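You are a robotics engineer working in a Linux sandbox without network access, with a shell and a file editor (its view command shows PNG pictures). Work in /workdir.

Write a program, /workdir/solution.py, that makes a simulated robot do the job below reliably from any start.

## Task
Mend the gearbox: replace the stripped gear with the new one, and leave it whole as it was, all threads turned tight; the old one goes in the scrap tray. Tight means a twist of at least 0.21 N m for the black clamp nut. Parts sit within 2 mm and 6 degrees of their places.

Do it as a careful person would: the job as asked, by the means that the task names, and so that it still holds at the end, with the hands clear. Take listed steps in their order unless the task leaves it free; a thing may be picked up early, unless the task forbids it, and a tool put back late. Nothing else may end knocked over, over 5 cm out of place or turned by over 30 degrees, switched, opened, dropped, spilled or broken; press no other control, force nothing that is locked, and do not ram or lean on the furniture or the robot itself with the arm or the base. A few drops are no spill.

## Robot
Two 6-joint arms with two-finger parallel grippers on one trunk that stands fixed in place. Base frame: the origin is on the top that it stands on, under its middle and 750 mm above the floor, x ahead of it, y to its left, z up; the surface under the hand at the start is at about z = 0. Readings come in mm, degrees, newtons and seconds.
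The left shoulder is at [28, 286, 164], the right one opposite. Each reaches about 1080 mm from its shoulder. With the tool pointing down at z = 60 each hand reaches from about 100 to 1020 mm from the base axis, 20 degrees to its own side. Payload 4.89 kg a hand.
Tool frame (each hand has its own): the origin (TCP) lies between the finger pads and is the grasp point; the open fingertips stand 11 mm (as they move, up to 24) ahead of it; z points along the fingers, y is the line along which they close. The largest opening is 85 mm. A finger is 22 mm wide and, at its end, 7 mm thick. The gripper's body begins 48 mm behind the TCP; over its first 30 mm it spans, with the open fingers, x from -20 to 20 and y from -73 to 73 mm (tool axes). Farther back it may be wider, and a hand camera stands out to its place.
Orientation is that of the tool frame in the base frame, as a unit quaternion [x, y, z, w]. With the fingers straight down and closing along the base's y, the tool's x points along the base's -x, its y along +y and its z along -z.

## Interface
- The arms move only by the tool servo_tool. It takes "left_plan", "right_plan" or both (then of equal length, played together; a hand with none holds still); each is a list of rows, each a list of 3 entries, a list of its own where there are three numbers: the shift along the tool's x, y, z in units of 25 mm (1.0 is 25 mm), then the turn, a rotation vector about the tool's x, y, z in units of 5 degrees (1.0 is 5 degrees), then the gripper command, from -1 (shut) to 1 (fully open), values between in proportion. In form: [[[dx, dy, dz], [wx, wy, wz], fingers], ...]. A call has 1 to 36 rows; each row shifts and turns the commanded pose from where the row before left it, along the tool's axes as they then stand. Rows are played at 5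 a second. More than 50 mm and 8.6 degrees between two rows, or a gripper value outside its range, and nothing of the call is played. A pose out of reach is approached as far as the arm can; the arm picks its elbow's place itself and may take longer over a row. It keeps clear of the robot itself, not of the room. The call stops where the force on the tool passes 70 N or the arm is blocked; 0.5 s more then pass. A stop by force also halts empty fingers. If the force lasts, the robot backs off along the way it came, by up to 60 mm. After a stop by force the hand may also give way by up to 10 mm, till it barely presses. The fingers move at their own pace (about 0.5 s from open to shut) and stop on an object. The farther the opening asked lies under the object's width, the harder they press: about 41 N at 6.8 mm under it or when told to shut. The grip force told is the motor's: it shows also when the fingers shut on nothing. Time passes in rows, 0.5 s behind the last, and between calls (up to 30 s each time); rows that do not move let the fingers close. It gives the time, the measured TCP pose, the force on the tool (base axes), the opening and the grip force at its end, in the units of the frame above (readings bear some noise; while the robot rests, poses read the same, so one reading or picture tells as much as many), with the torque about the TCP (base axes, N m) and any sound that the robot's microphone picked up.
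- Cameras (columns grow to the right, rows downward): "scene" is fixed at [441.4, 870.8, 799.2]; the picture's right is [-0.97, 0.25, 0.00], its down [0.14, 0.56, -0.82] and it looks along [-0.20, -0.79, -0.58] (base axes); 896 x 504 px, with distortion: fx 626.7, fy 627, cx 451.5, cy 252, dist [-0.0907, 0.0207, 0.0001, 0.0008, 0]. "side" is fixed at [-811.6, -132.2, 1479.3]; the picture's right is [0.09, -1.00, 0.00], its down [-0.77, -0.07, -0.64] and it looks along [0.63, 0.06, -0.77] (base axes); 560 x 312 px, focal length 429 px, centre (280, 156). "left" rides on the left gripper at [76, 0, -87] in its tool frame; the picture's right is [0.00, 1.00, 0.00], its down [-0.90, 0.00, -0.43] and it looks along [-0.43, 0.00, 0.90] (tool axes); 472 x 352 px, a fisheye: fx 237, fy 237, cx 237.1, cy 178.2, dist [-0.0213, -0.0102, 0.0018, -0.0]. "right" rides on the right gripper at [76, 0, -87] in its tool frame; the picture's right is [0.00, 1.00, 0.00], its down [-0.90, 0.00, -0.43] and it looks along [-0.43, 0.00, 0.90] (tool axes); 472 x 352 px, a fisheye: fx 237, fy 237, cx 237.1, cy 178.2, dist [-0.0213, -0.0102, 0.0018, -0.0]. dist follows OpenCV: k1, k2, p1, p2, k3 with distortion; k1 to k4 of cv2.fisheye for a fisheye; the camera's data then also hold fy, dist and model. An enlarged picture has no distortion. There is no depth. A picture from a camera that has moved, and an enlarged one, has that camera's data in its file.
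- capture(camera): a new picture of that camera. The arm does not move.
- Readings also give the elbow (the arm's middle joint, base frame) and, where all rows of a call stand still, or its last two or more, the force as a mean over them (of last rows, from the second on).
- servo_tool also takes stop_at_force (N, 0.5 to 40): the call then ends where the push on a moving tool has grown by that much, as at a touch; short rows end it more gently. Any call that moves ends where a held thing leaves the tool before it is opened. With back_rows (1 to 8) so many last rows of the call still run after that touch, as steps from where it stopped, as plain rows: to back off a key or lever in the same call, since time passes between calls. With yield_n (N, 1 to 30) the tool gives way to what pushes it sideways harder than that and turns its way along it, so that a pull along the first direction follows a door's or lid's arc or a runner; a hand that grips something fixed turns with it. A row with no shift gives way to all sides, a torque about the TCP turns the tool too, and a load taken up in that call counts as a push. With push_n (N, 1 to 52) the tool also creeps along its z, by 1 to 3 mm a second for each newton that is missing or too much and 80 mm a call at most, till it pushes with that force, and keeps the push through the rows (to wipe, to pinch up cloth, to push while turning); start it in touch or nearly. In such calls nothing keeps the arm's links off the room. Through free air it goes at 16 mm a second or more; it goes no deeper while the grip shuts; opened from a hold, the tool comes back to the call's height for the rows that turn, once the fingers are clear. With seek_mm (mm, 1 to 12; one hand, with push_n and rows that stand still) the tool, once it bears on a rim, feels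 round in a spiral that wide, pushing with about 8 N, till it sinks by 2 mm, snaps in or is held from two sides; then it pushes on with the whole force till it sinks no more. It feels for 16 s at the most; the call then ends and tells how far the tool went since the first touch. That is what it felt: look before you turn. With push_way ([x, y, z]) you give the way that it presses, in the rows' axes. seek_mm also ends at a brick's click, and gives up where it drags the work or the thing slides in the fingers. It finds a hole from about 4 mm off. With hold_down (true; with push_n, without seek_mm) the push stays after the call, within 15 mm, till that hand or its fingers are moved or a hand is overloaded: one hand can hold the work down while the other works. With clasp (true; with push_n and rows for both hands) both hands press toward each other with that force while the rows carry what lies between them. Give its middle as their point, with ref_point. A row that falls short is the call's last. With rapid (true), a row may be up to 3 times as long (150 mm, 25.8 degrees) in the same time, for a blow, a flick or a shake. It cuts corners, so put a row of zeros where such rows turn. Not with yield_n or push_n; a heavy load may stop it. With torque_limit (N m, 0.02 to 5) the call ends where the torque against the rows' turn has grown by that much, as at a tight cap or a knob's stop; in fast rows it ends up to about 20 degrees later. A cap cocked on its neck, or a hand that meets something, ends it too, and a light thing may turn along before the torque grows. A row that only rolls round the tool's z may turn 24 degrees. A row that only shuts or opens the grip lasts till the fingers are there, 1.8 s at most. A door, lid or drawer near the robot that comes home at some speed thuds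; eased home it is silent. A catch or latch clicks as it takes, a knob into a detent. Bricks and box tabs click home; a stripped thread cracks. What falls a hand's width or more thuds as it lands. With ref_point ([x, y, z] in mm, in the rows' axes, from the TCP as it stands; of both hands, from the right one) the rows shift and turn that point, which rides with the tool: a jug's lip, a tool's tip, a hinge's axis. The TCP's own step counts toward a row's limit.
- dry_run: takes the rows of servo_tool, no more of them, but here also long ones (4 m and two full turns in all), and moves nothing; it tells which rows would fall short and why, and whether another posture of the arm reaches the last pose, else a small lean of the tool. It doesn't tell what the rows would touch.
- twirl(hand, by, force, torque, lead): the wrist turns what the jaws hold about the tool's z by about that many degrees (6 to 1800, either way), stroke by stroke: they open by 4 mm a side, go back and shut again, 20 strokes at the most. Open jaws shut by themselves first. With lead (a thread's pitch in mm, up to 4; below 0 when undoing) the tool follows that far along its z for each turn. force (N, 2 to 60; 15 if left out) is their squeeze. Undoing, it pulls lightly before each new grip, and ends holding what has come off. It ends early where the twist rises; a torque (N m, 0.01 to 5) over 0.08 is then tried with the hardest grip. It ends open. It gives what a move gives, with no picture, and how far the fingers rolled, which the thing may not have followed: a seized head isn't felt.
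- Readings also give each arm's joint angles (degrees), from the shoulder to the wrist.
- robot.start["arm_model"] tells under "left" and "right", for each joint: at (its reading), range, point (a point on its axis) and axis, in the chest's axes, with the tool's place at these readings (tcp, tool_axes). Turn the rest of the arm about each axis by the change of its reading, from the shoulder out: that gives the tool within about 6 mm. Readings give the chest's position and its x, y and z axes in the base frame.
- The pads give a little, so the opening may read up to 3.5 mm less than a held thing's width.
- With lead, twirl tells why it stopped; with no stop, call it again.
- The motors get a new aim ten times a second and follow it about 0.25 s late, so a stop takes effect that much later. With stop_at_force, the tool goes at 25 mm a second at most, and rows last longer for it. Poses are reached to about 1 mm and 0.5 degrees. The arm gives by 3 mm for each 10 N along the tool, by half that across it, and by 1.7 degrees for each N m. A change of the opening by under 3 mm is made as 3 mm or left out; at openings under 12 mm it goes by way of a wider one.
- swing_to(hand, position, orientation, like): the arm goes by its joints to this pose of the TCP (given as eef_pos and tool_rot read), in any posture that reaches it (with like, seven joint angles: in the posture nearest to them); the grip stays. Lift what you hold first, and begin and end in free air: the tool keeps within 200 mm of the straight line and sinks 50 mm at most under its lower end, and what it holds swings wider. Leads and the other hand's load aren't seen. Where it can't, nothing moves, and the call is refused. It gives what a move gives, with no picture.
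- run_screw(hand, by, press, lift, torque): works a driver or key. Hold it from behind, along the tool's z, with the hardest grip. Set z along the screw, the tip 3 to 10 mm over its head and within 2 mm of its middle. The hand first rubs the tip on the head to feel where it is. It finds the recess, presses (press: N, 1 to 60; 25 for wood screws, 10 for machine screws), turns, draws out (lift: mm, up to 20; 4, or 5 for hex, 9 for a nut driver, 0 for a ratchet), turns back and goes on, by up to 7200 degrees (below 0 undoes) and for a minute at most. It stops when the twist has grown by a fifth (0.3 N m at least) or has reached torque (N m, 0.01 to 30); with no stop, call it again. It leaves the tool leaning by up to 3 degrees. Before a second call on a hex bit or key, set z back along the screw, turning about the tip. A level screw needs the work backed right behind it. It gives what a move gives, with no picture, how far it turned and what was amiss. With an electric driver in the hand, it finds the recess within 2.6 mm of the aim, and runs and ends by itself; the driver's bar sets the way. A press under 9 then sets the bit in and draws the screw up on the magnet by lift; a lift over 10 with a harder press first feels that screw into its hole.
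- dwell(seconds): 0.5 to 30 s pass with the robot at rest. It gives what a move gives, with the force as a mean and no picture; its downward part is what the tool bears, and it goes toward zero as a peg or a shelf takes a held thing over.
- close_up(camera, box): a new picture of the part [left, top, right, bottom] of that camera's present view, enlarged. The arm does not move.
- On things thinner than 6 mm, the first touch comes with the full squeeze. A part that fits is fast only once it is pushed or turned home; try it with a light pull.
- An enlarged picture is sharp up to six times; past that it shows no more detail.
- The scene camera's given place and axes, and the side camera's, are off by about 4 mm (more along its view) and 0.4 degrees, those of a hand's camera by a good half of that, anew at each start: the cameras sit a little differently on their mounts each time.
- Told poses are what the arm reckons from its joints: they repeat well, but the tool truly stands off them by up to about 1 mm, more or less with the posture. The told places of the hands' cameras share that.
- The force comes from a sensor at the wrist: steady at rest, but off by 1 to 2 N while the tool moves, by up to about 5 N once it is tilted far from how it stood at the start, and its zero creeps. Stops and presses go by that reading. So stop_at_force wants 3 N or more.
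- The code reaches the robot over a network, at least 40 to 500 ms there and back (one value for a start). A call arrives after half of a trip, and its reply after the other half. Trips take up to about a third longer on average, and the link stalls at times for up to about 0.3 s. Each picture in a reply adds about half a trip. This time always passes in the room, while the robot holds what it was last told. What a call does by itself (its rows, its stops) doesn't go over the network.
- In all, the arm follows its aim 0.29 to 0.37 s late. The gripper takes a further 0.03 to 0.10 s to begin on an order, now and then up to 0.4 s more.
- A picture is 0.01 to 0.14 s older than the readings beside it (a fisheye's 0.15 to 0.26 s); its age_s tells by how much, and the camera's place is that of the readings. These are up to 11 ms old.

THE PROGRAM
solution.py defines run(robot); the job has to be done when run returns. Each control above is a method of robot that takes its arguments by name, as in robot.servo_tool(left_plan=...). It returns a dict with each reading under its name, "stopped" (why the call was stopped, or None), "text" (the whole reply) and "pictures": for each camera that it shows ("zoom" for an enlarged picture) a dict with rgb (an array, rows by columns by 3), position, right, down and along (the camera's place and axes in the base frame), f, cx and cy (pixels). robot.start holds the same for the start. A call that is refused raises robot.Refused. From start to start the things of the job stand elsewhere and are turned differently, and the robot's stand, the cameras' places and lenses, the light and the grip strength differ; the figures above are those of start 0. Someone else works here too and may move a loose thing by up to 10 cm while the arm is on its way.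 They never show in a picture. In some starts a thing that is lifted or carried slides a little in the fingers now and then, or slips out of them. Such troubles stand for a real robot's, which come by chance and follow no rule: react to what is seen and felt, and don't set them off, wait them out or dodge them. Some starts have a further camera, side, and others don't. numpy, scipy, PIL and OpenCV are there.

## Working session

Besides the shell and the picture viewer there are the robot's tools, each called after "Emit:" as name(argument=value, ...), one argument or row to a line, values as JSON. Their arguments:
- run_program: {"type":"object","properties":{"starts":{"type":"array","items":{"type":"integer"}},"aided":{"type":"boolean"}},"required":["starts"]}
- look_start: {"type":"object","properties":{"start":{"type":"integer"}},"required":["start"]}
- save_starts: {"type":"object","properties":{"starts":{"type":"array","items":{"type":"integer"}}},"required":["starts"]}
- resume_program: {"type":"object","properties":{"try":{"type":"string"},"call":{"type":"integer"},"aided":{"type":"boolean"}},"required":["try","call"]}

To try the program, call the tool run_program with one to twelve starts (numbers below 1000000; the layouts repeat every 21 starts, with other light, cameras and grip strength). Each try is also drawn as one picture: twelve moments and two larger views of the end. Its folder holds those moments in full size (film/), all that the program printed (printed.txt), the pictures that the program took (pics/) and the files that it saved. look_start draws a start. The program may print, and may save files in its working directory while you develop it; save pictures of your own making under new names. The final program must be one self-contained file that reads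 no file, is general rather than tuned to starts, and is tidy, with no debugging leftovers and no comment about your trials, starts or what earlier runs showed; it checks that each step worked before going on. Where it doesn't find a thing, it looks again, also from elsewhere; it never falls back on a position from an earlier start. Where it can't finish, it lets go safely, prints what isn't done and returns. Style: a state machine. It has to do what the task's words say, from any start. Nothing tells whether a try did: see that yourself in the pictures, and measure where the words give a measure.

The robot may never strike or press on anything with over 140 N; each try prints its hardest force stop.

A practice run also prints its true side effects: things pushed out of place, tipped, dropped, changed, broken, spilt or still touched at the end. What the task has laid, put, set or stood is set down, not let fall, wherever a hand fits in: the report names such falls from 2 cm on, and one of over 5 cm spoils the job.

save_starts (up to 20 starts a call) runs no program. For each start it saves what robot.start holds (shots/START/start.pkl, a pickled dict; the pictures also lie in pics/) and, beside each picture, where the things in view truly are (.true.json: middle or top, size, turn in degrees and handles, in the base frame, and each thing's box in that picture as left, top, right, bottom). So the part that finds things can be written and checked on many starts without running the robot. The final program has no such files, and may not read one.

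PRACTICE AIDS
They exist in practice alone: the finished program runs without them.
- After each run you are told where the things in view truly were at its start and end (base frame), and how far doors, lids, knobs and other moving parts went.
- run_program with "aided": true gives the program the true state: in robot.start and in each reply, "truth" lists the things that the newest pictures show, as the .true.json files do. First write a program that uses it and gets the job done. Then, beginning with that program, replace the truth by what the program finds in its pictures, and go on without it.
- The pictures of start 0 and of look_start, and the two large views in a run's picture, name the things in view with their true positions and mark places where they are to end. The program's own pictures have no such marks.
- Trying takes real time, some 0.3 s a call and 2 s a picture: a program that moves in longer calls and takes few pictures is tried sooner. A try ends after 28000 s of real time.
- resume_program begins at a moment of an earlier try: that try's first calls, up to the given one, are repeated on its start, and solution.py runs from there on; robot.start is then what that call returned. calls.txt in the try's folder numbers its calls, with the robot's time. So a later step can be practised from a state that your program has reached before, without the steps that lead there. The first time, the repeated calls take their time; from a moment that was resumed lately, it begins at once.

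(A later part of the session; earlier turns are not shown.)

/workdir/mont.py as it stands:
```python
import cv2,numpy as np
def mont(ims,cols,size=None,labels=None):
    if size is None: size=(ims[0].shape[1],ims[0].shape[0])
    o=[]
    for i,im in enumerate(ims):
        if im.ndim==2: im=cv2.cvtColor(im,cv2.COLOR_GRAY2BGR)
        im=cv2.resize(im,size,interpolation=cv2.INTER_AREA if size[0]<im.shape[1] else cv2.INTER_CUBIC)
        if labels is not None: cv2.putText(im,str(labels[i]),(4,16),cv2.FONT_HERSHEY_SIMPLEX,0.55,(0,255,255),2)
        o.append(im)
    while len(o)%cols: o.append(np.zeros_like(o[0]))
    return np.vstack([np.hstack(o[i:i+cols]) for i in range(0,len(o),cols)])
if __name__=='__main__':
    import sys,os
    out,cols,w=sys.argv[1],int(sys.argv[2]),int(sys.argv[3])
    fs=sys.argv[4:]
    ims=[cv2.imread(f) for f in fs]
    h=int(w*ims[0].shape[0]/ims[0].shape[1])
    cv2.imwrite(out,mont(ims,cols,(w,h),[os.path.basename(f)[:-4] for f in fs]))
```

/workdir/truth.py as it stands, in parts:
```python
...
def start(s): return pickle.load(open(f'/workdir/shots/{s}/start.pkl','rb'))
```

View /workdir/v/a.jpg

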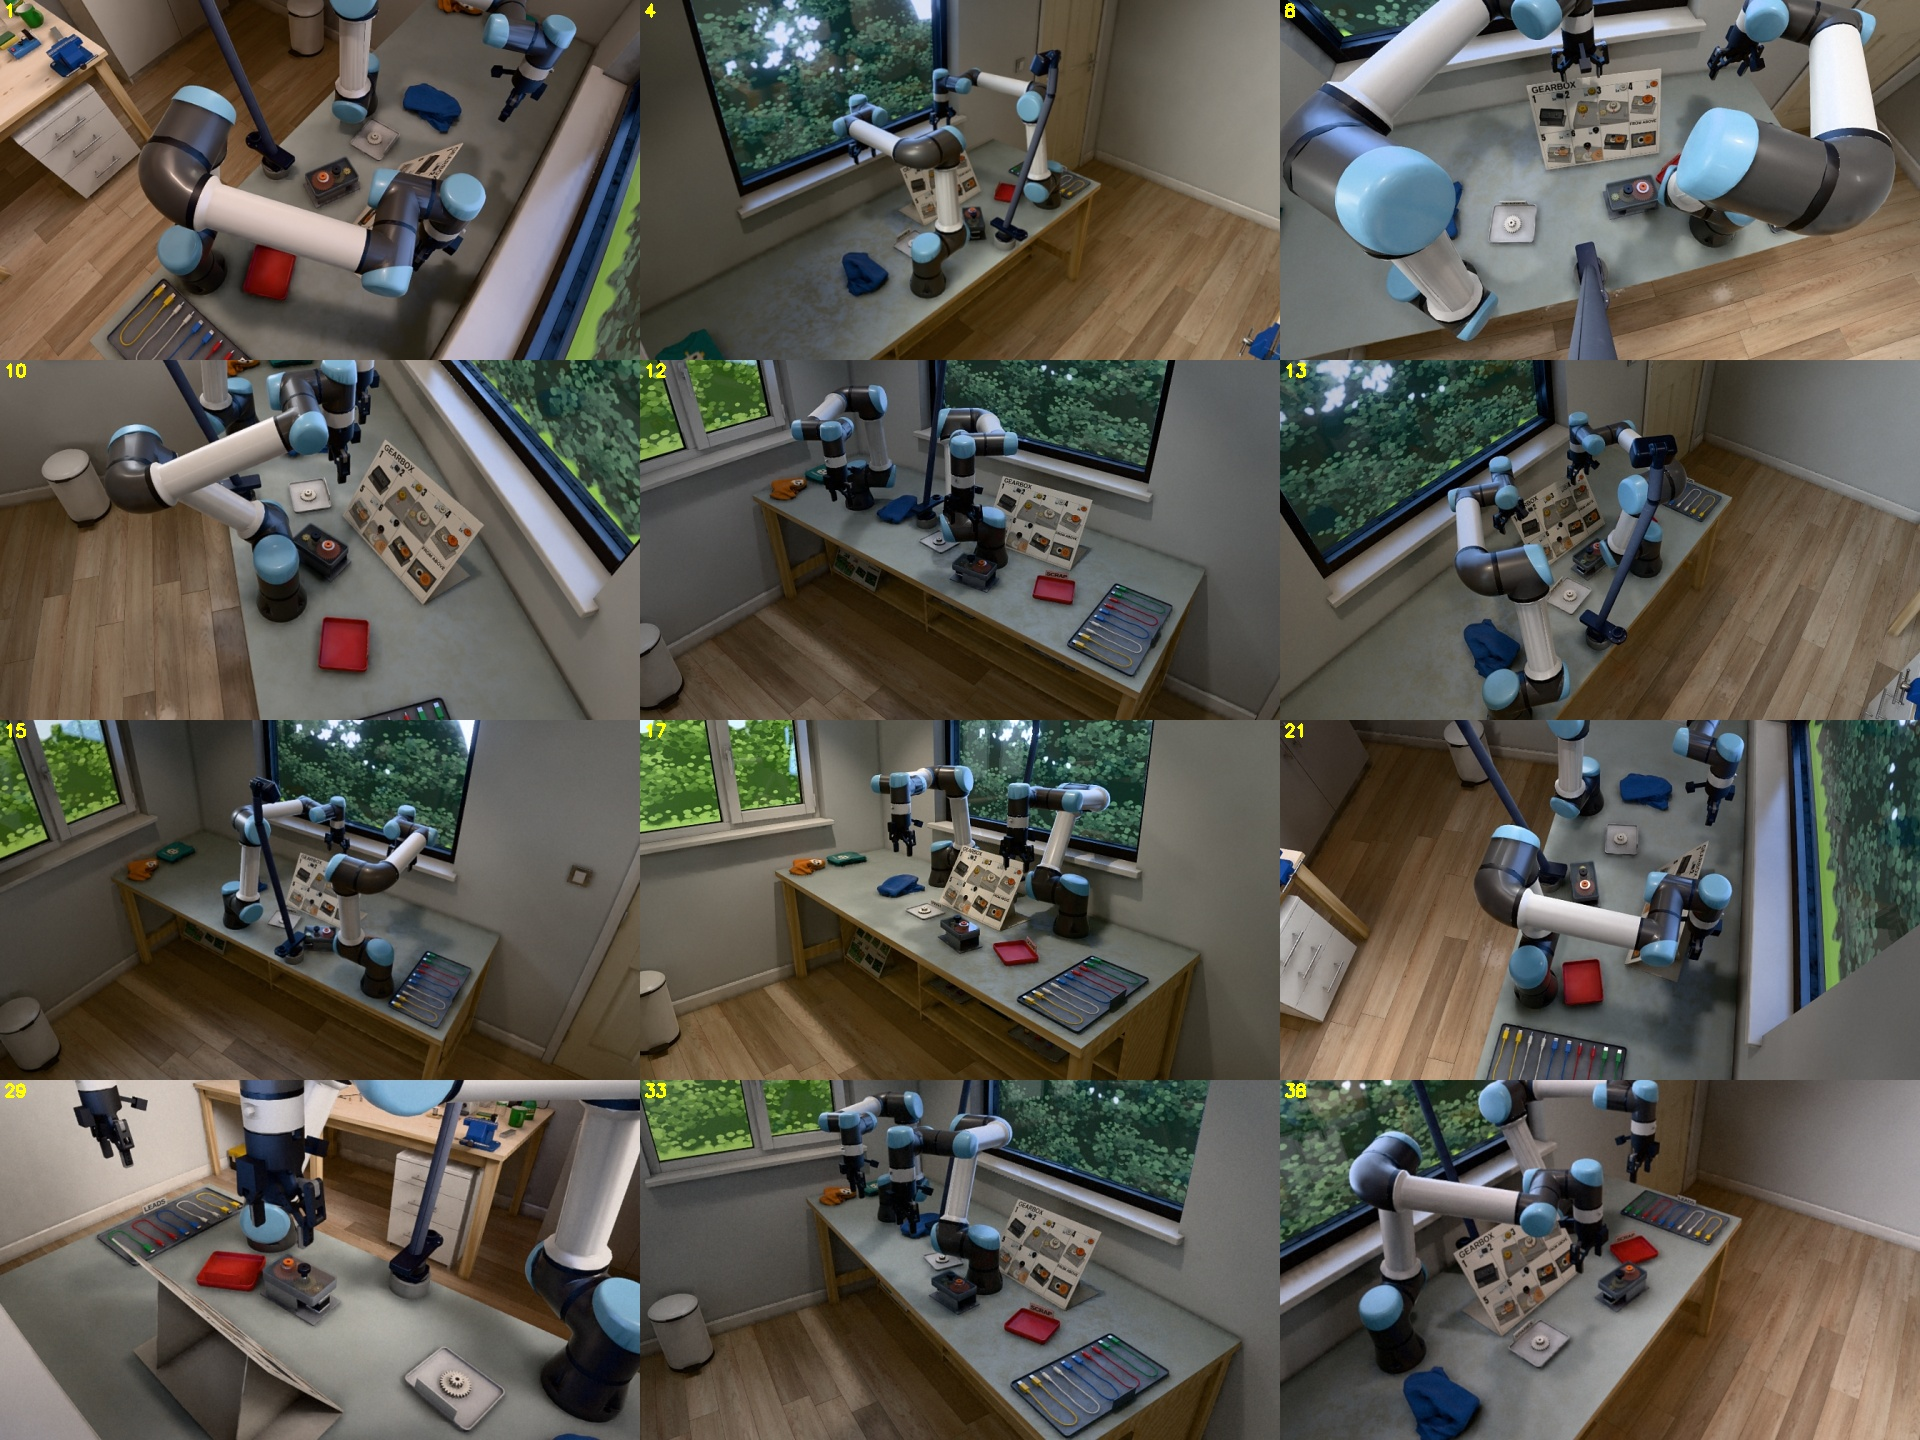

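```bash
cd /workdir; cat > lib0.py <<'E'
import numpy as np, cv2, pickle
from scipy.spatial.transform import Rotation as Rot

def down(yaw=0.0, pitch=0.0):
    R0 = np.array([[-1,0,0],[0,1,0],[0,0,-1.0]])
    return Rot.from_euler('z',yaw,degrees=True).as_matrix() @ R0 @ Rot.from_euler('y',pitch,degrees=True).as_matrix()

class Bot:
    def __init__(s, robot):
        s.r=robot; s.last=dict(robot.start); s.n=0
        s.grip={h:(-1.0 if robot.start[h+'_finger_force']>20 else min(1,robot.start[h+'_opening']/42.5-1)) for h in ('left','right')}
    def upd(s,o):
        s.last.update({k:v for k,v in o.items() if k!='pictures'}); return o
    def pos(s,h): return np.array(s.last[h+'_eef_pos'],float)
    def rot(s,h): return Rot.from_quat(s.last[h+'_tool_rot']).as_matrix()
    def rows(s,h,way,step=45,turn=8):
        p,R=s.pos(h),s.rot(h); rows=[]
        for p1,R1 in way:
            p1=p if p1 is None else np.array(p1,float); R1=R if R1 is None else R1
            rv=Rot.from_matrix(R.T@R1).as_rotvec(degrees=True)
            n=max(1,int(np.ceil(max(np.linalg.norm(p1-p)/step,np.linalg.norm(rv)/turn))))
            d=(p1-p)/n
            for i in range(n):
                rows.append([list(R.T@d/25),list(rv/n/5),s.grip[h]])
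                R=R@Rot.from_rotvec(rv/n,degrees=True).as_matrix()
            p=p1
        return rows
    def play(s,h,rows,tag='',**kw):
        for i in range(0,len(rows),36):
            o=s.upd(s.r.servo_tool(**{h+'_plan':rows[i:i+36]},**kw))
            s.show(h,o,tag)
            if o['stopped']: break
        return o
    def show(s,h,o,tag=''):
        extra=[l for l in o['text'].split('\n') if not l.startswith(('time','left_','right_','chest'))]
        R=s.rot(h)
        print(tag,'t',o.get('time'),h[0],o.get(h+'_eef_pos'),'yaw %.1f'%np.degrees(np.arctan2(-R[1,0],-R[0,0])),'F',o.get(h+'_wrist_force'),'T',o.get(h+'_wrist_torque'),'op',o.get(h+'_opening'),o.get(h+'_finger_force'),'stop',o['stopped'],extra)
    def move(s,h,p=None,R=None,step=45,turn=8,tag='',**kw):
        return s.play(h,s.rows(h,[(p,R)],step,turn),tag,**kw)
    def fingers(s,h,mm,n=1,tag='fing'):
        s.grip[h]=float(np.clip(mm/42.5-1,-1,1))
        return s.play(h,[[[0,0,0],[0,0,0],s.grip[h]]]*n,tag)
    def snap(s,cam,name,box=None):
        o=s.r.capture(camera=cam) if box is None else s.r.close_up(camera=cam,box=[int(b) for b in box])
        P=o['pictures'][cam if box is None else 'zoom']
        P['truth']=o.get('truth'); P['state']={k:v for k,v in s.last.items() if k.startswith(('left','right'))}
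        pickle.dump(P,open(name+'.pkl','wb'))
        cv2.imwrite(name+'.png',P['rgb'][...,::-1])
        print(name,{k:(v if k!='rgb' else v.shape) for k,v in P.items() if k not in('truth','state')})
        return P
    def zoom_at(s,cam,name,P,pt,half):
        u=project(P,np.array([pt],float))[0]
        H,W=P['rgb'].shape[:2]
        u=np.clip(u,[half,half],[W-half,H-half])
        return s.snap(cam,name,[u[0]-half,u[1]-half,u[0]+half,u[1]+half])

def project(P,X):
    X=np.asarray(X,float)-P['position']
    x,y,z=X@P['right'],X@P['down'],X@P['along']
    m=P.get('model'); k=P.get('dist')
    if m=='fisheye':
        r=np.hypot(x,y)+1e-12; t=np.arctan2(r,z)
        td=t*(1+k[0]*t**2+k[1]*t**4+k[2]*t**6+k[3]*t**8)
        a,b=x/r*td,y/r*td
    else:
        a,b=x/z,y/z
        if m=='radial':
            r2=a*a+b*b; g=1+k[0]*r2+k[1]*r2**2+k[4]*r2**3
            a,b=a*g+2*k[2]*a*b+k[3]*(r2+2*a*a), b*g+k[2]*(r2+2*b*b)+2*k[3]*a*b
    return np.stack([P['f']*a+P['cx'],P.get('fy',P['f'])*b+P['cy']],-1)
E
cat > e1.py <<'E'
def run(robot):
    b=Bot(robot); h='right'
    print(b.last['right_joint angles'])
    S=robot.start['pictures']['side']
    b.zoom_at('side','side_leaf',S,[470,9,133],55)
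    b.move(h,[330,-150,380],down(0))
    b.move(h,[260,9,300],down(0,-30))
    print(b.last['right_joint angles'])
    P=b.snap(h,'leaf')
    b.snap(h,'leaf_a',[60,40,250,200]);b.snap(h,'leaf_b',[220,40,410,200]);b.snap(h,'leaf_c',[50,140,250,320]);b.snap(h,'leaf_d',[220,140,420,320])
    b.move(h,[230,21,200],down(0))
    print(b.last['right_joint angles'])
    P=b.snap(h,'box')
    b.zoom_at(h,'box_z',P,[208,21,70],110)
    b.zoom_at(h,'box_z2',P,[203,36,90],50)
    b.move(h,[208,-60,170],down(70,-15))
    print(b.last['right_joint angles'])
    P=b.snap(h,'box2')
    b.zoom_at(h,'box2_z',P,[208,21,70],90)
E
cat lib0.py e1.py > solution.py
```

```text
(no output)
```

Emit:
run_program(
  starts=[2],
  aided=true,
)

```text
start 2: the program ran to its end; ended at 14 s after 15 calls; force stops 0; side effects: none; picture: runs/003_start2/film.png
truly, at the start (base frame, mm): gearbox case middle [208.0, 21.0, 45.0], turned -73.0 degrees; brass pinion middle [192.0, 75.0, 59.0], turned -73.0 degrees; new gear middle [207.0, 235.0, 14.0], turned -108.0 degrees; orange output gear middle [218.0, -9.0, 82.0], turned -73.0 degrees; clear gearbox cover middle [208.0, 21.0, 84.0], turned -73.0 degrees; black clamp nut middle [203.0, 36.0, 93.0], turned -73.0 degrees; stripped gear middle [203.0, 36.0, 64.0], turned -73.0 degrees; gears scrap top [203.0, -343.0, 4.0], turned -94.0 degrees; gearbox leaflet middle [470.0, 9.0, 133.0], turned -85.0 degrees
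truly, at the end (base frame, mm): gearbox case middle [208.0, 21.0, 45.0], turned -73.0 degrees; brass pinion middle [192.0, 75.0, 59.0], turned -73.0 degrees; new gear middle [207.0, 235.0, 14.0], turned -108.0 degrees; orange output gear middle [218.0, -9.0, 82.0], turned -73.0 degrees; clear gearbox cover middle [208.0, 21.0, 84.0], turned -73.0 degrees; black clamp nut middle [203.0, 36.0, 93.0], turned -73.0 degrees; stripped gear middle [203.0, 36.0, 64.0], turned -73.0 degrees; gears scrap top [203.0, -343.0, 4.0], turned -94.0 degrees; gearbox leaflet middle [470.0, 9.0, 133.0], turned -85.0 degrees; scrap tray middle [203.0, -343.0, 26.0], turned -94.0 degrees; spares tray middle [211.0, 233.0, 21.0], turned -108.0 degrees
05, -0.0013, -0.5715]), 'f': 393.9, 'cx': 32.5, 'cy': 388.5, 'age_s': 0.2, 'rgb': (472, 472, 3)}
leaf_c {'position': array([150.5,   8.5, 338.5]), 'right': array([0.0027, 1.    , 0.0016]), 'down': array([ 0.5715, -0.0029,  0.8205]), 'along': array([ 0.8205, -0.0013, -0.5715]), 'f': 345.1, 'cx': 450.2, 'cy': 102.2, 'age_s': 0.188, 'rgb': (472, 472, 3)}
leaf_d {'position': array([150.5,   8.5, 338.5]), 'right': array([0.0027, 1.    , 0.0015]), 'down': array([ 0.5715, -0.0029,  0.8205]), 'along': array([ 0.8205, -0.0013, -0.5715]), 'f': 353.9, 'cx': 29.4, 'cy': 101.8, 'age_s': 0.193, 'rgb': (472, 472, 3)}
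 t 8.8 r [230.4, 21.1, 200.0] yaw 0.1 F [0.0, 0.0, -0.6] T [0.0, 0.0, 0.0] op 85.1 0.1 stop None ["right joints allow a turn about the tool's z of: [120.0, -220.0]"]
[52.5, -1.3, 0.0, 113.4, 112.1, 90.1, 52.3]
box {'position': array([154.3,  20.3, 286.9]), 'right': array([-0.0021,  1.    ,  0.0011]), 'down': array([0.9028, 0.0015, 0.4301]), 'along': array([ 0.4301,  0.0019, -0.9028]), 'f': 237.0, 'cx': 237.1, 'cy': 178.2, 'fy': 237.0, 'dist': array([-0.0213, -0.0102,  0.0018, -0.    ]), 'model': 'fisheye', 'age_s': 0.206, 'rgb': (352, 472, 3)}
box_z {'position': array([154.3,  20.3, 286.9]), 'right': array([-0.0019,  1.    ,  0.0012]), 'down': array([0.9026, 0.0013, 0.4306]), 'along': array([ 0.4306,  0.0019, -0.9026]), 'f': 379.2, 'cx': 236.0, 'cy': 350.4, 'age_s': 0.214, 'rgb': (472, 472, 3)}
box_z2 {'position': array([154.3,  20.3, 286.9]), 'right': array([-0.002 ,  1.    ,  0.0011]), 'down': array([0.9025, 0.0014, 0.4306]), 'along': array([ 0.4306,  0.0018, -0.9025]), 'f': 1016.2, 'cx': 149.2, 'cy': 463.8, 'age_s': 0.196, 'rgb': (472, 472, 3)}
 t 13.0 r [207.9, -60.0, 169.7] yaw 70.1 F [-0.6, 0.2, -0.8] T [-0.04, -0.09, -0.04] op 85.1 0.0 stop None ["right joints allow a turn about the tool's z of: [200.0, -140.0]"]
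[42.8, -20.2, 0.0, 138.0, 131.3, 82.9, -26.5]
box2 {'position': array([ 175. , -150.7,  233.7]), 'right': array([-0.9402,  0.3408,  0.0021]), 'down': array([0.2599, 0.7129, 0.6513]), 'along': array([ 0.2204,  0.613 , -0.7588]), 'f': 237.0, 'cx': 237.1, 'cy': 178.2, 'fy': 237.0, 'dist': array([-0.0213, -0.0102,  0.0018, -0.    ]), 'model': 'fisheye', 'age_s': 0.215, 'rgb': (352, 472, 3)}
box2_z {'position': array([ 175. , -150.6,  233.7]), 'right': array([-0.94  ,  0.3413,  0.0021]), 'down': array([0.2602, 0.7129, 0.6511]), 'along': array([ 0.2206,  0.6126, -0.759 ]), 'f': 524.0, 'cx': 157.1, 'cy': 165.7, 'age_s': 0.207, 'rgb': (472, 472, 3)}
```

```bash
cd /workdir; ls runs/003_start2 runs/003_start2/*/; cat runs/003_start2/calls.txt; cd runs/003_start2; cut -c1-220 printed.txt | head -8; python3 ../../mont.py ../../v/a.jpg 3 600 leaf_a.png leaf_b.png side_leaf.png leaf_c.png leaf_d.png leaf.png;  python3 ../../mont.py ../../v/b.jpg 3 600 box_z.png box_z2.png box2_z.png box.png box2.png
```

```text
runs/003_start2:
box.pkl
box.png
box2.pkl
box2.png
box2_z.pkl
box2_z.png
box_z.pkl
box_z.png
box_z2.pkl
box_z2.png
calls.txt
film
film.png
leaf.pkl
leaf.png
leaf_a.pkl
leaf_a.png
leaf_b.pkl
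leaf_b.png
leaf_c.pkl
leaf_c.png
leaf_d.pkl
leaf_d.png
pics
printed.txt
side_leaf.pkl
side_leaf.png
solution.py

runs/003_start2/film/:
00_0s.png
01_0s.png
02_5s.png
03_5s.png
04_5s.png
05_5s.png
06_10s.png
07_10s.png
08_10s.png
09_10s.png
10_14s.png
11_14s.png

runs/003_start2/pics/:
000_left.json
000_left.png
000_right.json
000_right.png
000_scene.json
000_scene.png
000_side.json
000_side.png
001_zoom.json
001_zoom.png
004_right.json
004_right.png
006_zoom.json
006_zoom.png
007_zoom.json
007_zoom.png
008_zoom.json
008_zoom.png
009_zoom.json
009_zoom.png
011_right.json
011_right.png
012_zoom.json
012_zoom.png
013_zoom.json
013_zoom.png
016_right.json
016_right.png
017_zoom.json
017_zoom.png
1 0.2 s close_up
2 2.7 s servo_tool
3 4.8 s servo_tool
4 5.1 s capture
5 5.5 s close_up
6 6.0 s close_up
7 6.4 s close_up
8 6.9 s close_up
9 8.8 s servo_tool
10 9.1 s capture
11 9.7 s close_up
12 10.1 s close_up
13 13.0 s servo_tool
14 13.3 s capture
15 13.8 s close_up
[2.4, 7.0, 0.0, 83.5, 90.5, 90.0, 2.4]
side_leaf {'position': array([-377.7, -371.4, 1511.1]), 'right': array([ 0.4378, -0.8991,  0.    ]), 'down': array([-0.7852, -0.3824, -0.487 ]), 'along': array([ 0.4378,  0.2132, -0.8734]), 'f': 1215.7, 'cx': 260.1, 'cy'
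 t 2.7 r [329.8, -149.6, 380.3] yaw 0.0 F [0.1, 0.3, 0.3] T [-0.04, 0.03, -0.01] op 85.1 0.0 stop None ["right joints allow a turn about the tool's z of: [150.0, -200.0]"]
 t 4.8 r [259.6, 8.7, 301.0] yaw -0.3 F [0.0, 1.3, -2.2] T [-0.2, -0.24, -0.06] op 85.1 0.1 stop None ["right joints allow a turn about the tool's z of: [110.0, -230.0]"]
[61.6, -8.2, 0.0, 112.9, 119.8, 115.8, 58.3]
leaf {'position': array([150.5,   8.5, 338.4]), 'right': array([0.0028, 1.    , 0.0014]), 'down': array([ 0.5715, -0.0028,  0.8206]), 'along': array([ 0.8206, -0.0015, -0.5715]), 'f': 237.0, 'cx': 237.1, 'cy': 178.2, 'fy
leaf_a {'position': array([150.5,   8.5, 338.5]), 'right': array([0.0027, 1.    , 0.0016]), 'down': array([ 0.5716, -0.0029,  0.8205]), 'along': array([ 0.8205, -0.0013, -0.5716]), 'f': 385.2, 'cx': 447.9, 'cy': 388.0, '
leaf_b {'position': array([150.5,   8.5, 338.5]), 'right': array([0.0027, 1.    , 0.0016]), 'down': array([ 0.5715, -0.0029,  0.8205]), 'along': array([ 0.8205, -0.0013, -0.5715]), 'f': 393.9, 'cx': 32.5, 'cy': 388.5, 'a
```

View /workdir/v/a.jpg

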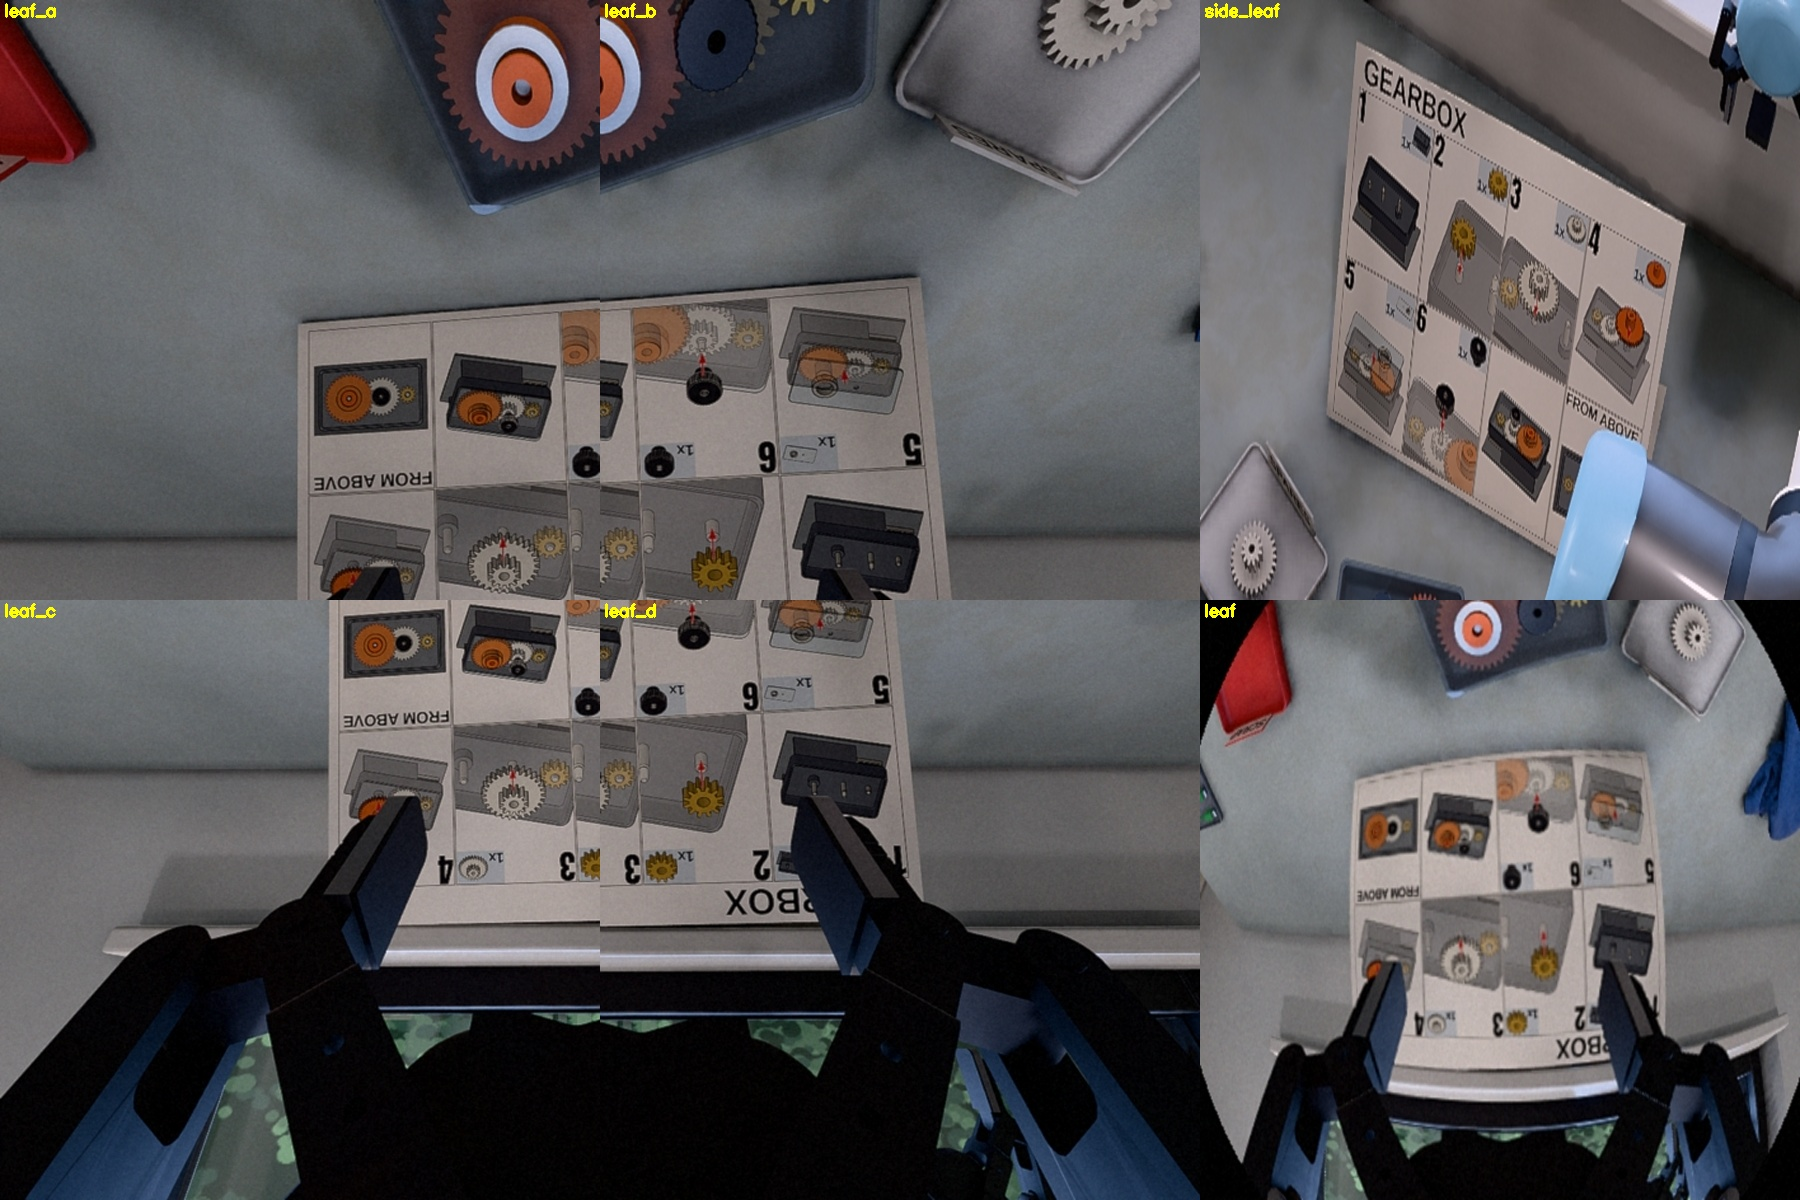

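View /workdir/v/b.jpg

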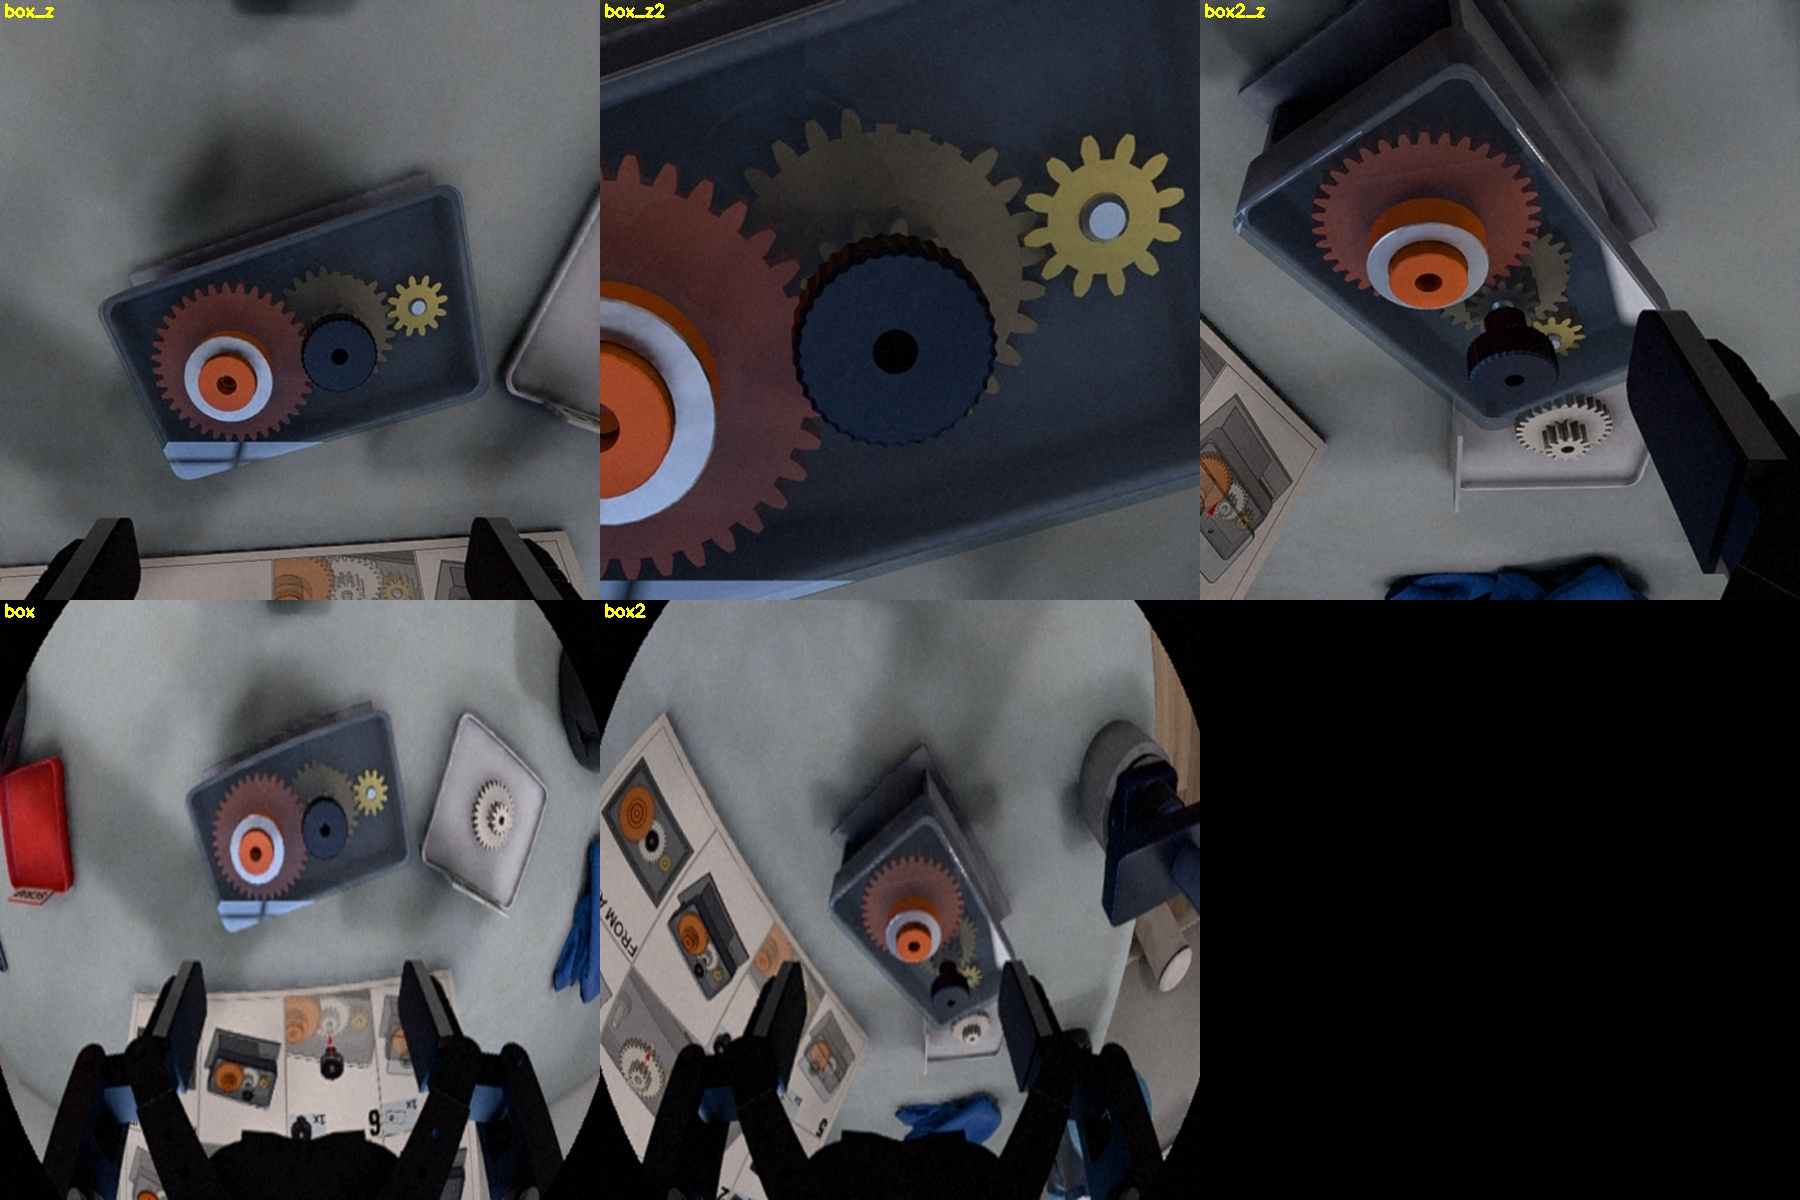

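```bash
cd /workdir; sed -i "s/^        print(name,{k:(v if k!='rgb'.*$//" lib0.py; sed -i "s/('time','left_','right_','chest')/('time','left_','right_','chest','right joints','left joints')/" lib0.py; cat > e2.py <<'E'
def run(robot):
    b=Bot(robot); h='right'
    N=np.array([203.4,36.3])
    b.move(h,[330,-150,380],down(0))
    b.move(h,[280,-120,50],down(0))
    for w in (85,50,36,28,0):
        b.fingers(h,w)
        b.move(h,[280,-120,30],tag='pre')
        b.move(h,[280,-120,5],step=1,stop_at_force=4,tag='touch %d'%w)
        b.move(h,[280,-120,40])
    b.fingers(h,50)
    b.move(h,[280,-120,200])
    for k,y in enumerate((-60,17,110)):
        b.move(h,[*N,145],down(y))
        P=b.snap(h,'n%d'%k)
        b.zoom_at(h,'nz%d'%k,P,[*N,100],75)
    b.move(h,[*N,145],down(107))
    b.fingers(h,42)
    b.move(h,[*N,118],down(107),stop_at_force=6)
    b.zoom_at(h,'nz3',P,[*N,120],75)
    for i in range(6):
        o=b.upd(robot.twirl(hand=h,by=-360,force=30,lead=-1.0,torque=0.8))
        b.show(h,o,'twirl')
        print([t for t in o.get('truth',[]) if 'nut' in t['name']])
        Z=b.zoom_at(h,'tw%d'%i,P,[*N,120],75)
        print([(t['centre'],t['yaw'],t['tilt']) for t in Z['truth'] if 'nut' in t['name'] or 'case' in t['name']])
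        if o[h+'_finger_force']>3: break
    print(o['text'], list(o))
E
cat lib0.py e2.py > solution.py
```

```text
(no output)
```

Emit:
run_program(
  starts=[2],
  aided=true,
)

```text
start 2: the program ran to its end; ended at 276 s after 49 calls; force stops 0; side effects: gears nut is still touched; picture: runs/004_start2/film.png
truly, at the start (base frame, mm): gearbox case middle [208.0, 21.0, 45.0], turned -73.0 degrees; brass pinion middle [192.0, 75.0, 59.0], turned -73.0 degrees; new gear middle [207.0, 235.0, 14.0], turned -108.0 degrees; orange output gear middle [218.0, -9.0, 82.0], turned -73.0 degrees; clear gearbox cover middle [208.0, 21.0, 84.0], turned -73.0 degrees; black clamp nut middle [203.0, 36.0, 93.0], turned -73.0 degrees; stripped gear middle [203.0, 36.0, 64.0], turned -73.0 degrees; gears scrap top [203.0, -343.0, 4.0], turned -94.0 degrees; gearbox leaflet middle [470.0, 9.0, 133.0], turned -85.0 degrees
truly, at the end (base frame, mm): gearbox case middle [207.0, 20.0, 45.0], turned -72.0 degrees; brass pinion middle [190.0, 73.0, 59.0], turned -72.0 degrees; new gear middle [207.0, 235.0, 14.0], turned -108.0 degrees; orange output gear middle [217.0, -11.0, 82.0], turned -72.0 degrees; clear gearbox cover middle [207.0, 20.0, 84.0], turned -72.0 degrees; black clamp nut middle [202.0, 35.0, 105.0], turned -71.0 degrees; stripped gear middle [202.0, 35.0, 64.0], turned -72.0 degrees; gears scrap top [203.0, -343.0, 4.0], turned -94.0 degrees; spares tray middle [211.0, 233.0, 21.0], turned -108.0 degrees; gearbox leaflet middle [470.0, 9.0, 133.0], turned -85.0 degrees; scrap tray middle [203.0, -343.0, 26.0], turned -94.0 degrees
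73.0, 'tilt': 0, 'foot_top_z': [83.0, 109.0]}]
[([208.0, 20.0, 45.0], -72.0, 0), ([203.0, 36.0, 96.0], -73.0, 0)]
twirl t 203.3 r [202.8, 34.6, 121.2] yaw 105.7 F [-0.6, 0.2, -0.1] T [-0.04, -0.07, 0.02] op 44.5 0.0 stop None ['fingers rolled: -360.0', 'strokes: 4']
[{'name': 'black clamp nut', 'centre': [202.0, 35.0, 97.0], 'size': [30.0, 30.0, 26.0], 'yaw': -72.0, 'tilt': 0, 'foot_top_z': [84.0, 110.0]}]
[([207.0, 20.0, 45.0], -72.0, 0), ([202.0, 35.0, 97.0], -72.0, 0)]
twirl t 240.0 r [202.6, 34.4, 122.0] yaw 105.8 F [-0.6, 0.2, -0.4] T [-0.05, -0.1, 0.01] op 44.5 0.1 stop None ['fingers rolled: -360.0', 'strokes: 4']
[{'name': 'black clamp nut', 'centre': [202.0, 35.0, 98.0], 'size': [30.0, 30.0, 26.0], 'yaw': -72.0, 'tilt': 0, 'foot_top_z': [85.0, 111.0]}]
[([207.0, 20.0, 45.0], -72.0, 0), ([202.0, 35.0, 98.0], -72.0, 0)]
twirl t 275.1 r [202.4, 34.4, 128.8] yaw 105.6 F [0.0, -0.6, -1.4] T [0.06, -0.01, 0.01] op 30.1 32.5 stop it has come off its thread and is still held ['fingers rolled: -360.0', 'strokes: 4', 'stopped: it has come off its thread and is still held']
[{'name': 'black clamp nut', 'centre': [202.0, 35.0, 105.0], 'size': [30.0, 30.0, 26.0], 'yaw': -71.0, 'tilt': 0, 'foot_top_z': [92.0, 118.0]}]
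[([207.0, 20.0, 45.0], -72.0, 0), ([202.0, 35.0, 105.0], -71.0, 0)]
time: 275.1
left_eef_pos: [587.2, 220.7, 355.9]
left_tool_rot: [0.001, 1.0, 0.0, -0.001]
left_wrist_force: [-0.1, 0.0, -0.2]
left_wrist_torque: [0.0, -0.01, 0.01]
left_opening: 85.1
left_finger_force: 0.1
left_joint angles: [6.9, 7.6, 0.0, 80.5, 88.0, 90.0, 6.9]
left_elbow: [115.0, 406.1, 585.1]
right_eef_pos: [202.4, 34.4, 128.8]
right_tool_rot: [0.797, -0.605, -0.007, 0.006]
right_wrist_force: [0.0, -0.6, -1.4]
right_wrist_torque: [0.06, -0.01, 0.01]
right_opening: 30.1
right_finger_force: 32.5
right_joint angles: [55.8, 4.2, 0.0, 119.2, 122.9, 89.2, -49.8]
right_elbow: [72.1, -389.9, 588.0]
chest position: [-0.1, -0.0, 164.0]
chest axes: [[1.0, 0.0, 0.0], [0.0, 1.0, 0.0], [0.0, 0.0, 1.0]]
fingers rolled: -360.0
strokes: 4
stopped: it has come off its thread and is still held ['stopped', 'text', 'time', 'left_eef_pos', 'left_tool_rot', 'left_wrist_force', 'left_wrist_torque', 'left_opening', 'left_finger_force', 'left_joint angles', 'left_elbow', 'right_eef_pos', 'right_tool_rot', 'right_wrist_force', 'right_wrist_torque', 'right_opening', 'right_finger_force', 'right_joint angles', 'right_elbow', 'chest position', 'chest axes', 'fingers rolled', 'strokes', 'truth', 'pictures']
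```

```bash
cd /workdir/runs/004_start2; grep -E "^(touch|twirl| t|\[\()" printed.txt | cut -c1-200| grep -v ' 40\.[0-9]\] \| 39\.[0-9]\] '; python3 ../../mont.py ../../v/a.jpg 3 472 nz0.png nz1.png nz2.png nz3.png tw4.png tw5.png
```

```text
 t 2.3 r [329.7, -149.4, 380.6] yaw 0.0 F [0.2, 0.1, -0.3] T [0.0, 0.02, 0.01] op 85.1 0.0 stop None []
 t 4.8 r [278.7, -120.4, 50.7] yaw -0.0 F [0.0, 0.0, 0.0] T [0.0, -0.01, 0.01] op 85.1 0.1 stop None []
touch 85 t 12.2 r [280.1, -119.2, 10.9] yaw -0.0 F [0.0, 0.0, 1.3] T [-0.05, -0.03, 0.0] op 85.1 0.6 stop stopped in row 22 (right hand): the force on the tool changed by as much as was asked; the com
touch 50 t 18.9 r [279.8, -120.1, 20.7] yaw 0.0 F [0.9, 0.4, 0.7] T [-0.08, 0.09, 0.0] op 49.9 0.0 stop stopped in row 11 (right hand): the force on the tool changed by as much as was asked; the comma
touch 36 t 25.2 r [279.9, -119.8, 22.8] yaw 0.0 F [0.1, 0.0, 0.2] T [-0.03, -0.02, 0.01] op 36.5 0.1 stop stopped in row 9 (right hand): the force on the tool changed by as much as was asked; the comm
touch 28 t 31.6 r [280.1, -119.6, 23.7] yaw 0.0 F [0.2, 0.1, 0.2] T [-0.03, 0.01, 0.02] op 28.5 0.1 stop stopped in row 9 (right hand): the force on the tool changed by as much as was asked; the comma
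touch 0 t 37.7 r [280.1, -120.6, 23.9] yaw 0.0 F [0.3, -0.5, 0.7] T [0.06, 0.02, 0.0] op 0.0 24.7 stop stopped in row 9 (right hand): the force on the tool changed by as much as was asked; the command
 t 42.2 r [279.8, -120.0, 200.3] yaw 0.0 F [-0.1, 0.1, -0.1] T [-0.03, -0.01, -0.03] op 49.6 0.1 stop None []
 t 44.7 r [203.6, 36.3, 144.3] yaw -59.9 F [-0.3, 0.3, -0.7] T [-0.03, -0.06, 0.0] op 49.6 0.0 stop None []
 t 48.7 r [203.3, 36.3, 144.8] yaw 16.8 F [0.2, -0.4, -0.1] T [0.05, 0.03, 0.0] op 49.6 0.1 stop None []
 t 52.9 r [203.2, 36.3, 144.6] yaw 110.2 F [-0.7, 0.4, -0.4] T [-0.06, -0.1, 0.02] op 49.6 0.0 stop None []
 t 54.9 r [203.9, 36.5, 145.6] yaw 106.8 F [-0.9, 0.5, -0.5] T [-0.08, -0.14, 0.01] op 49.6 0.0 stop None []
 t 58.4 r [203.7, 35.7, 117.8] yaw 106.8 F [-0.7, -0.2, 0.3] T [0.02, -0.09, 0.02] op 41.6 0.0 stop None []
twirl t 93.6 r [203.0, 35.4, 118.7] yaw 106.7 F [-0.2, 0.2, -0.1] T [-0.03, -0.02, 0.0] op 44.5 0.0 stop None ['fingers rolled: -360.0', 'strokes: 4']
[([208.0, 21.0, 45.0], -73.0, 0), ([203.0, 36.0, 94.0], -73.0, 0)]
twirl t 129.8 r [203.6, 35.1, 120.1] yaw 106.7 F [0.2, 0.8, -0.4] T [-0.12, 0.02, 0.01] op 44.5 0.1 stop None ['fingers rolled: -360.0', 'strokes: 4']
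[([208.0, 21.0, 45.0], -73.0, 0), ([203.0, 36.0, 95.0], -73.0, 0)]
twirl t 166.4 r [203.3, 35.1, 120.6] yaw 106.0 F [-0.4, 0.0, 0.4] T [-0.03, -0.06, 0.0] op 44.5 0.1 stop None ['fingers rolled: -360.0', 'strokes: 4']
[([208.0, 20.0, 45.0], -72.0, 0), ([203.0, 36.0, 96.0], -73.0, 0)]
twirl t 203.3 r [202.8, 34.6, 121.2] yaw 105.7 F [-0.6, 0.2, -0.1] T [-0.04, -0.07, 0.02] op 44.5 0.0 stop None ['fingers rolled: -360.0', 'strokes: 4']
[([207.0, 20.0, 45.0], -72.0, 0), ([202.0, 35.0, 97.0], -72.0, 0)]
twirl t 240.0 r [202.6, 34.4, 122.0] yaw 105.8 F [-0.6, 0.2, -0.4] T [-0.05, -0.1, 0.01] op 44.5 0.1 stop None ['fingers rolled: -360.0', 'strokes: 4']
[([207.0, 20.0, 45.0], -72.0, 0), ([202.0, 35.0, 98.0], -72.0, 0)]
twirl t 275.1 r [202.4, 34.4, 128.8] yaw 105.6 F [0.0, -0.6, -1.4] T [0.06, -0.01, 0.01] op 30.1 32.5 stop it has come off its thread and is still held ['fingers rolled: -360.0', 'strokes: 4', 'stoppe
[([207.0, 20.0, 45.0], -72.0, 0), ([202.0, 35.0, 105.0], -71.0, 0)]
```

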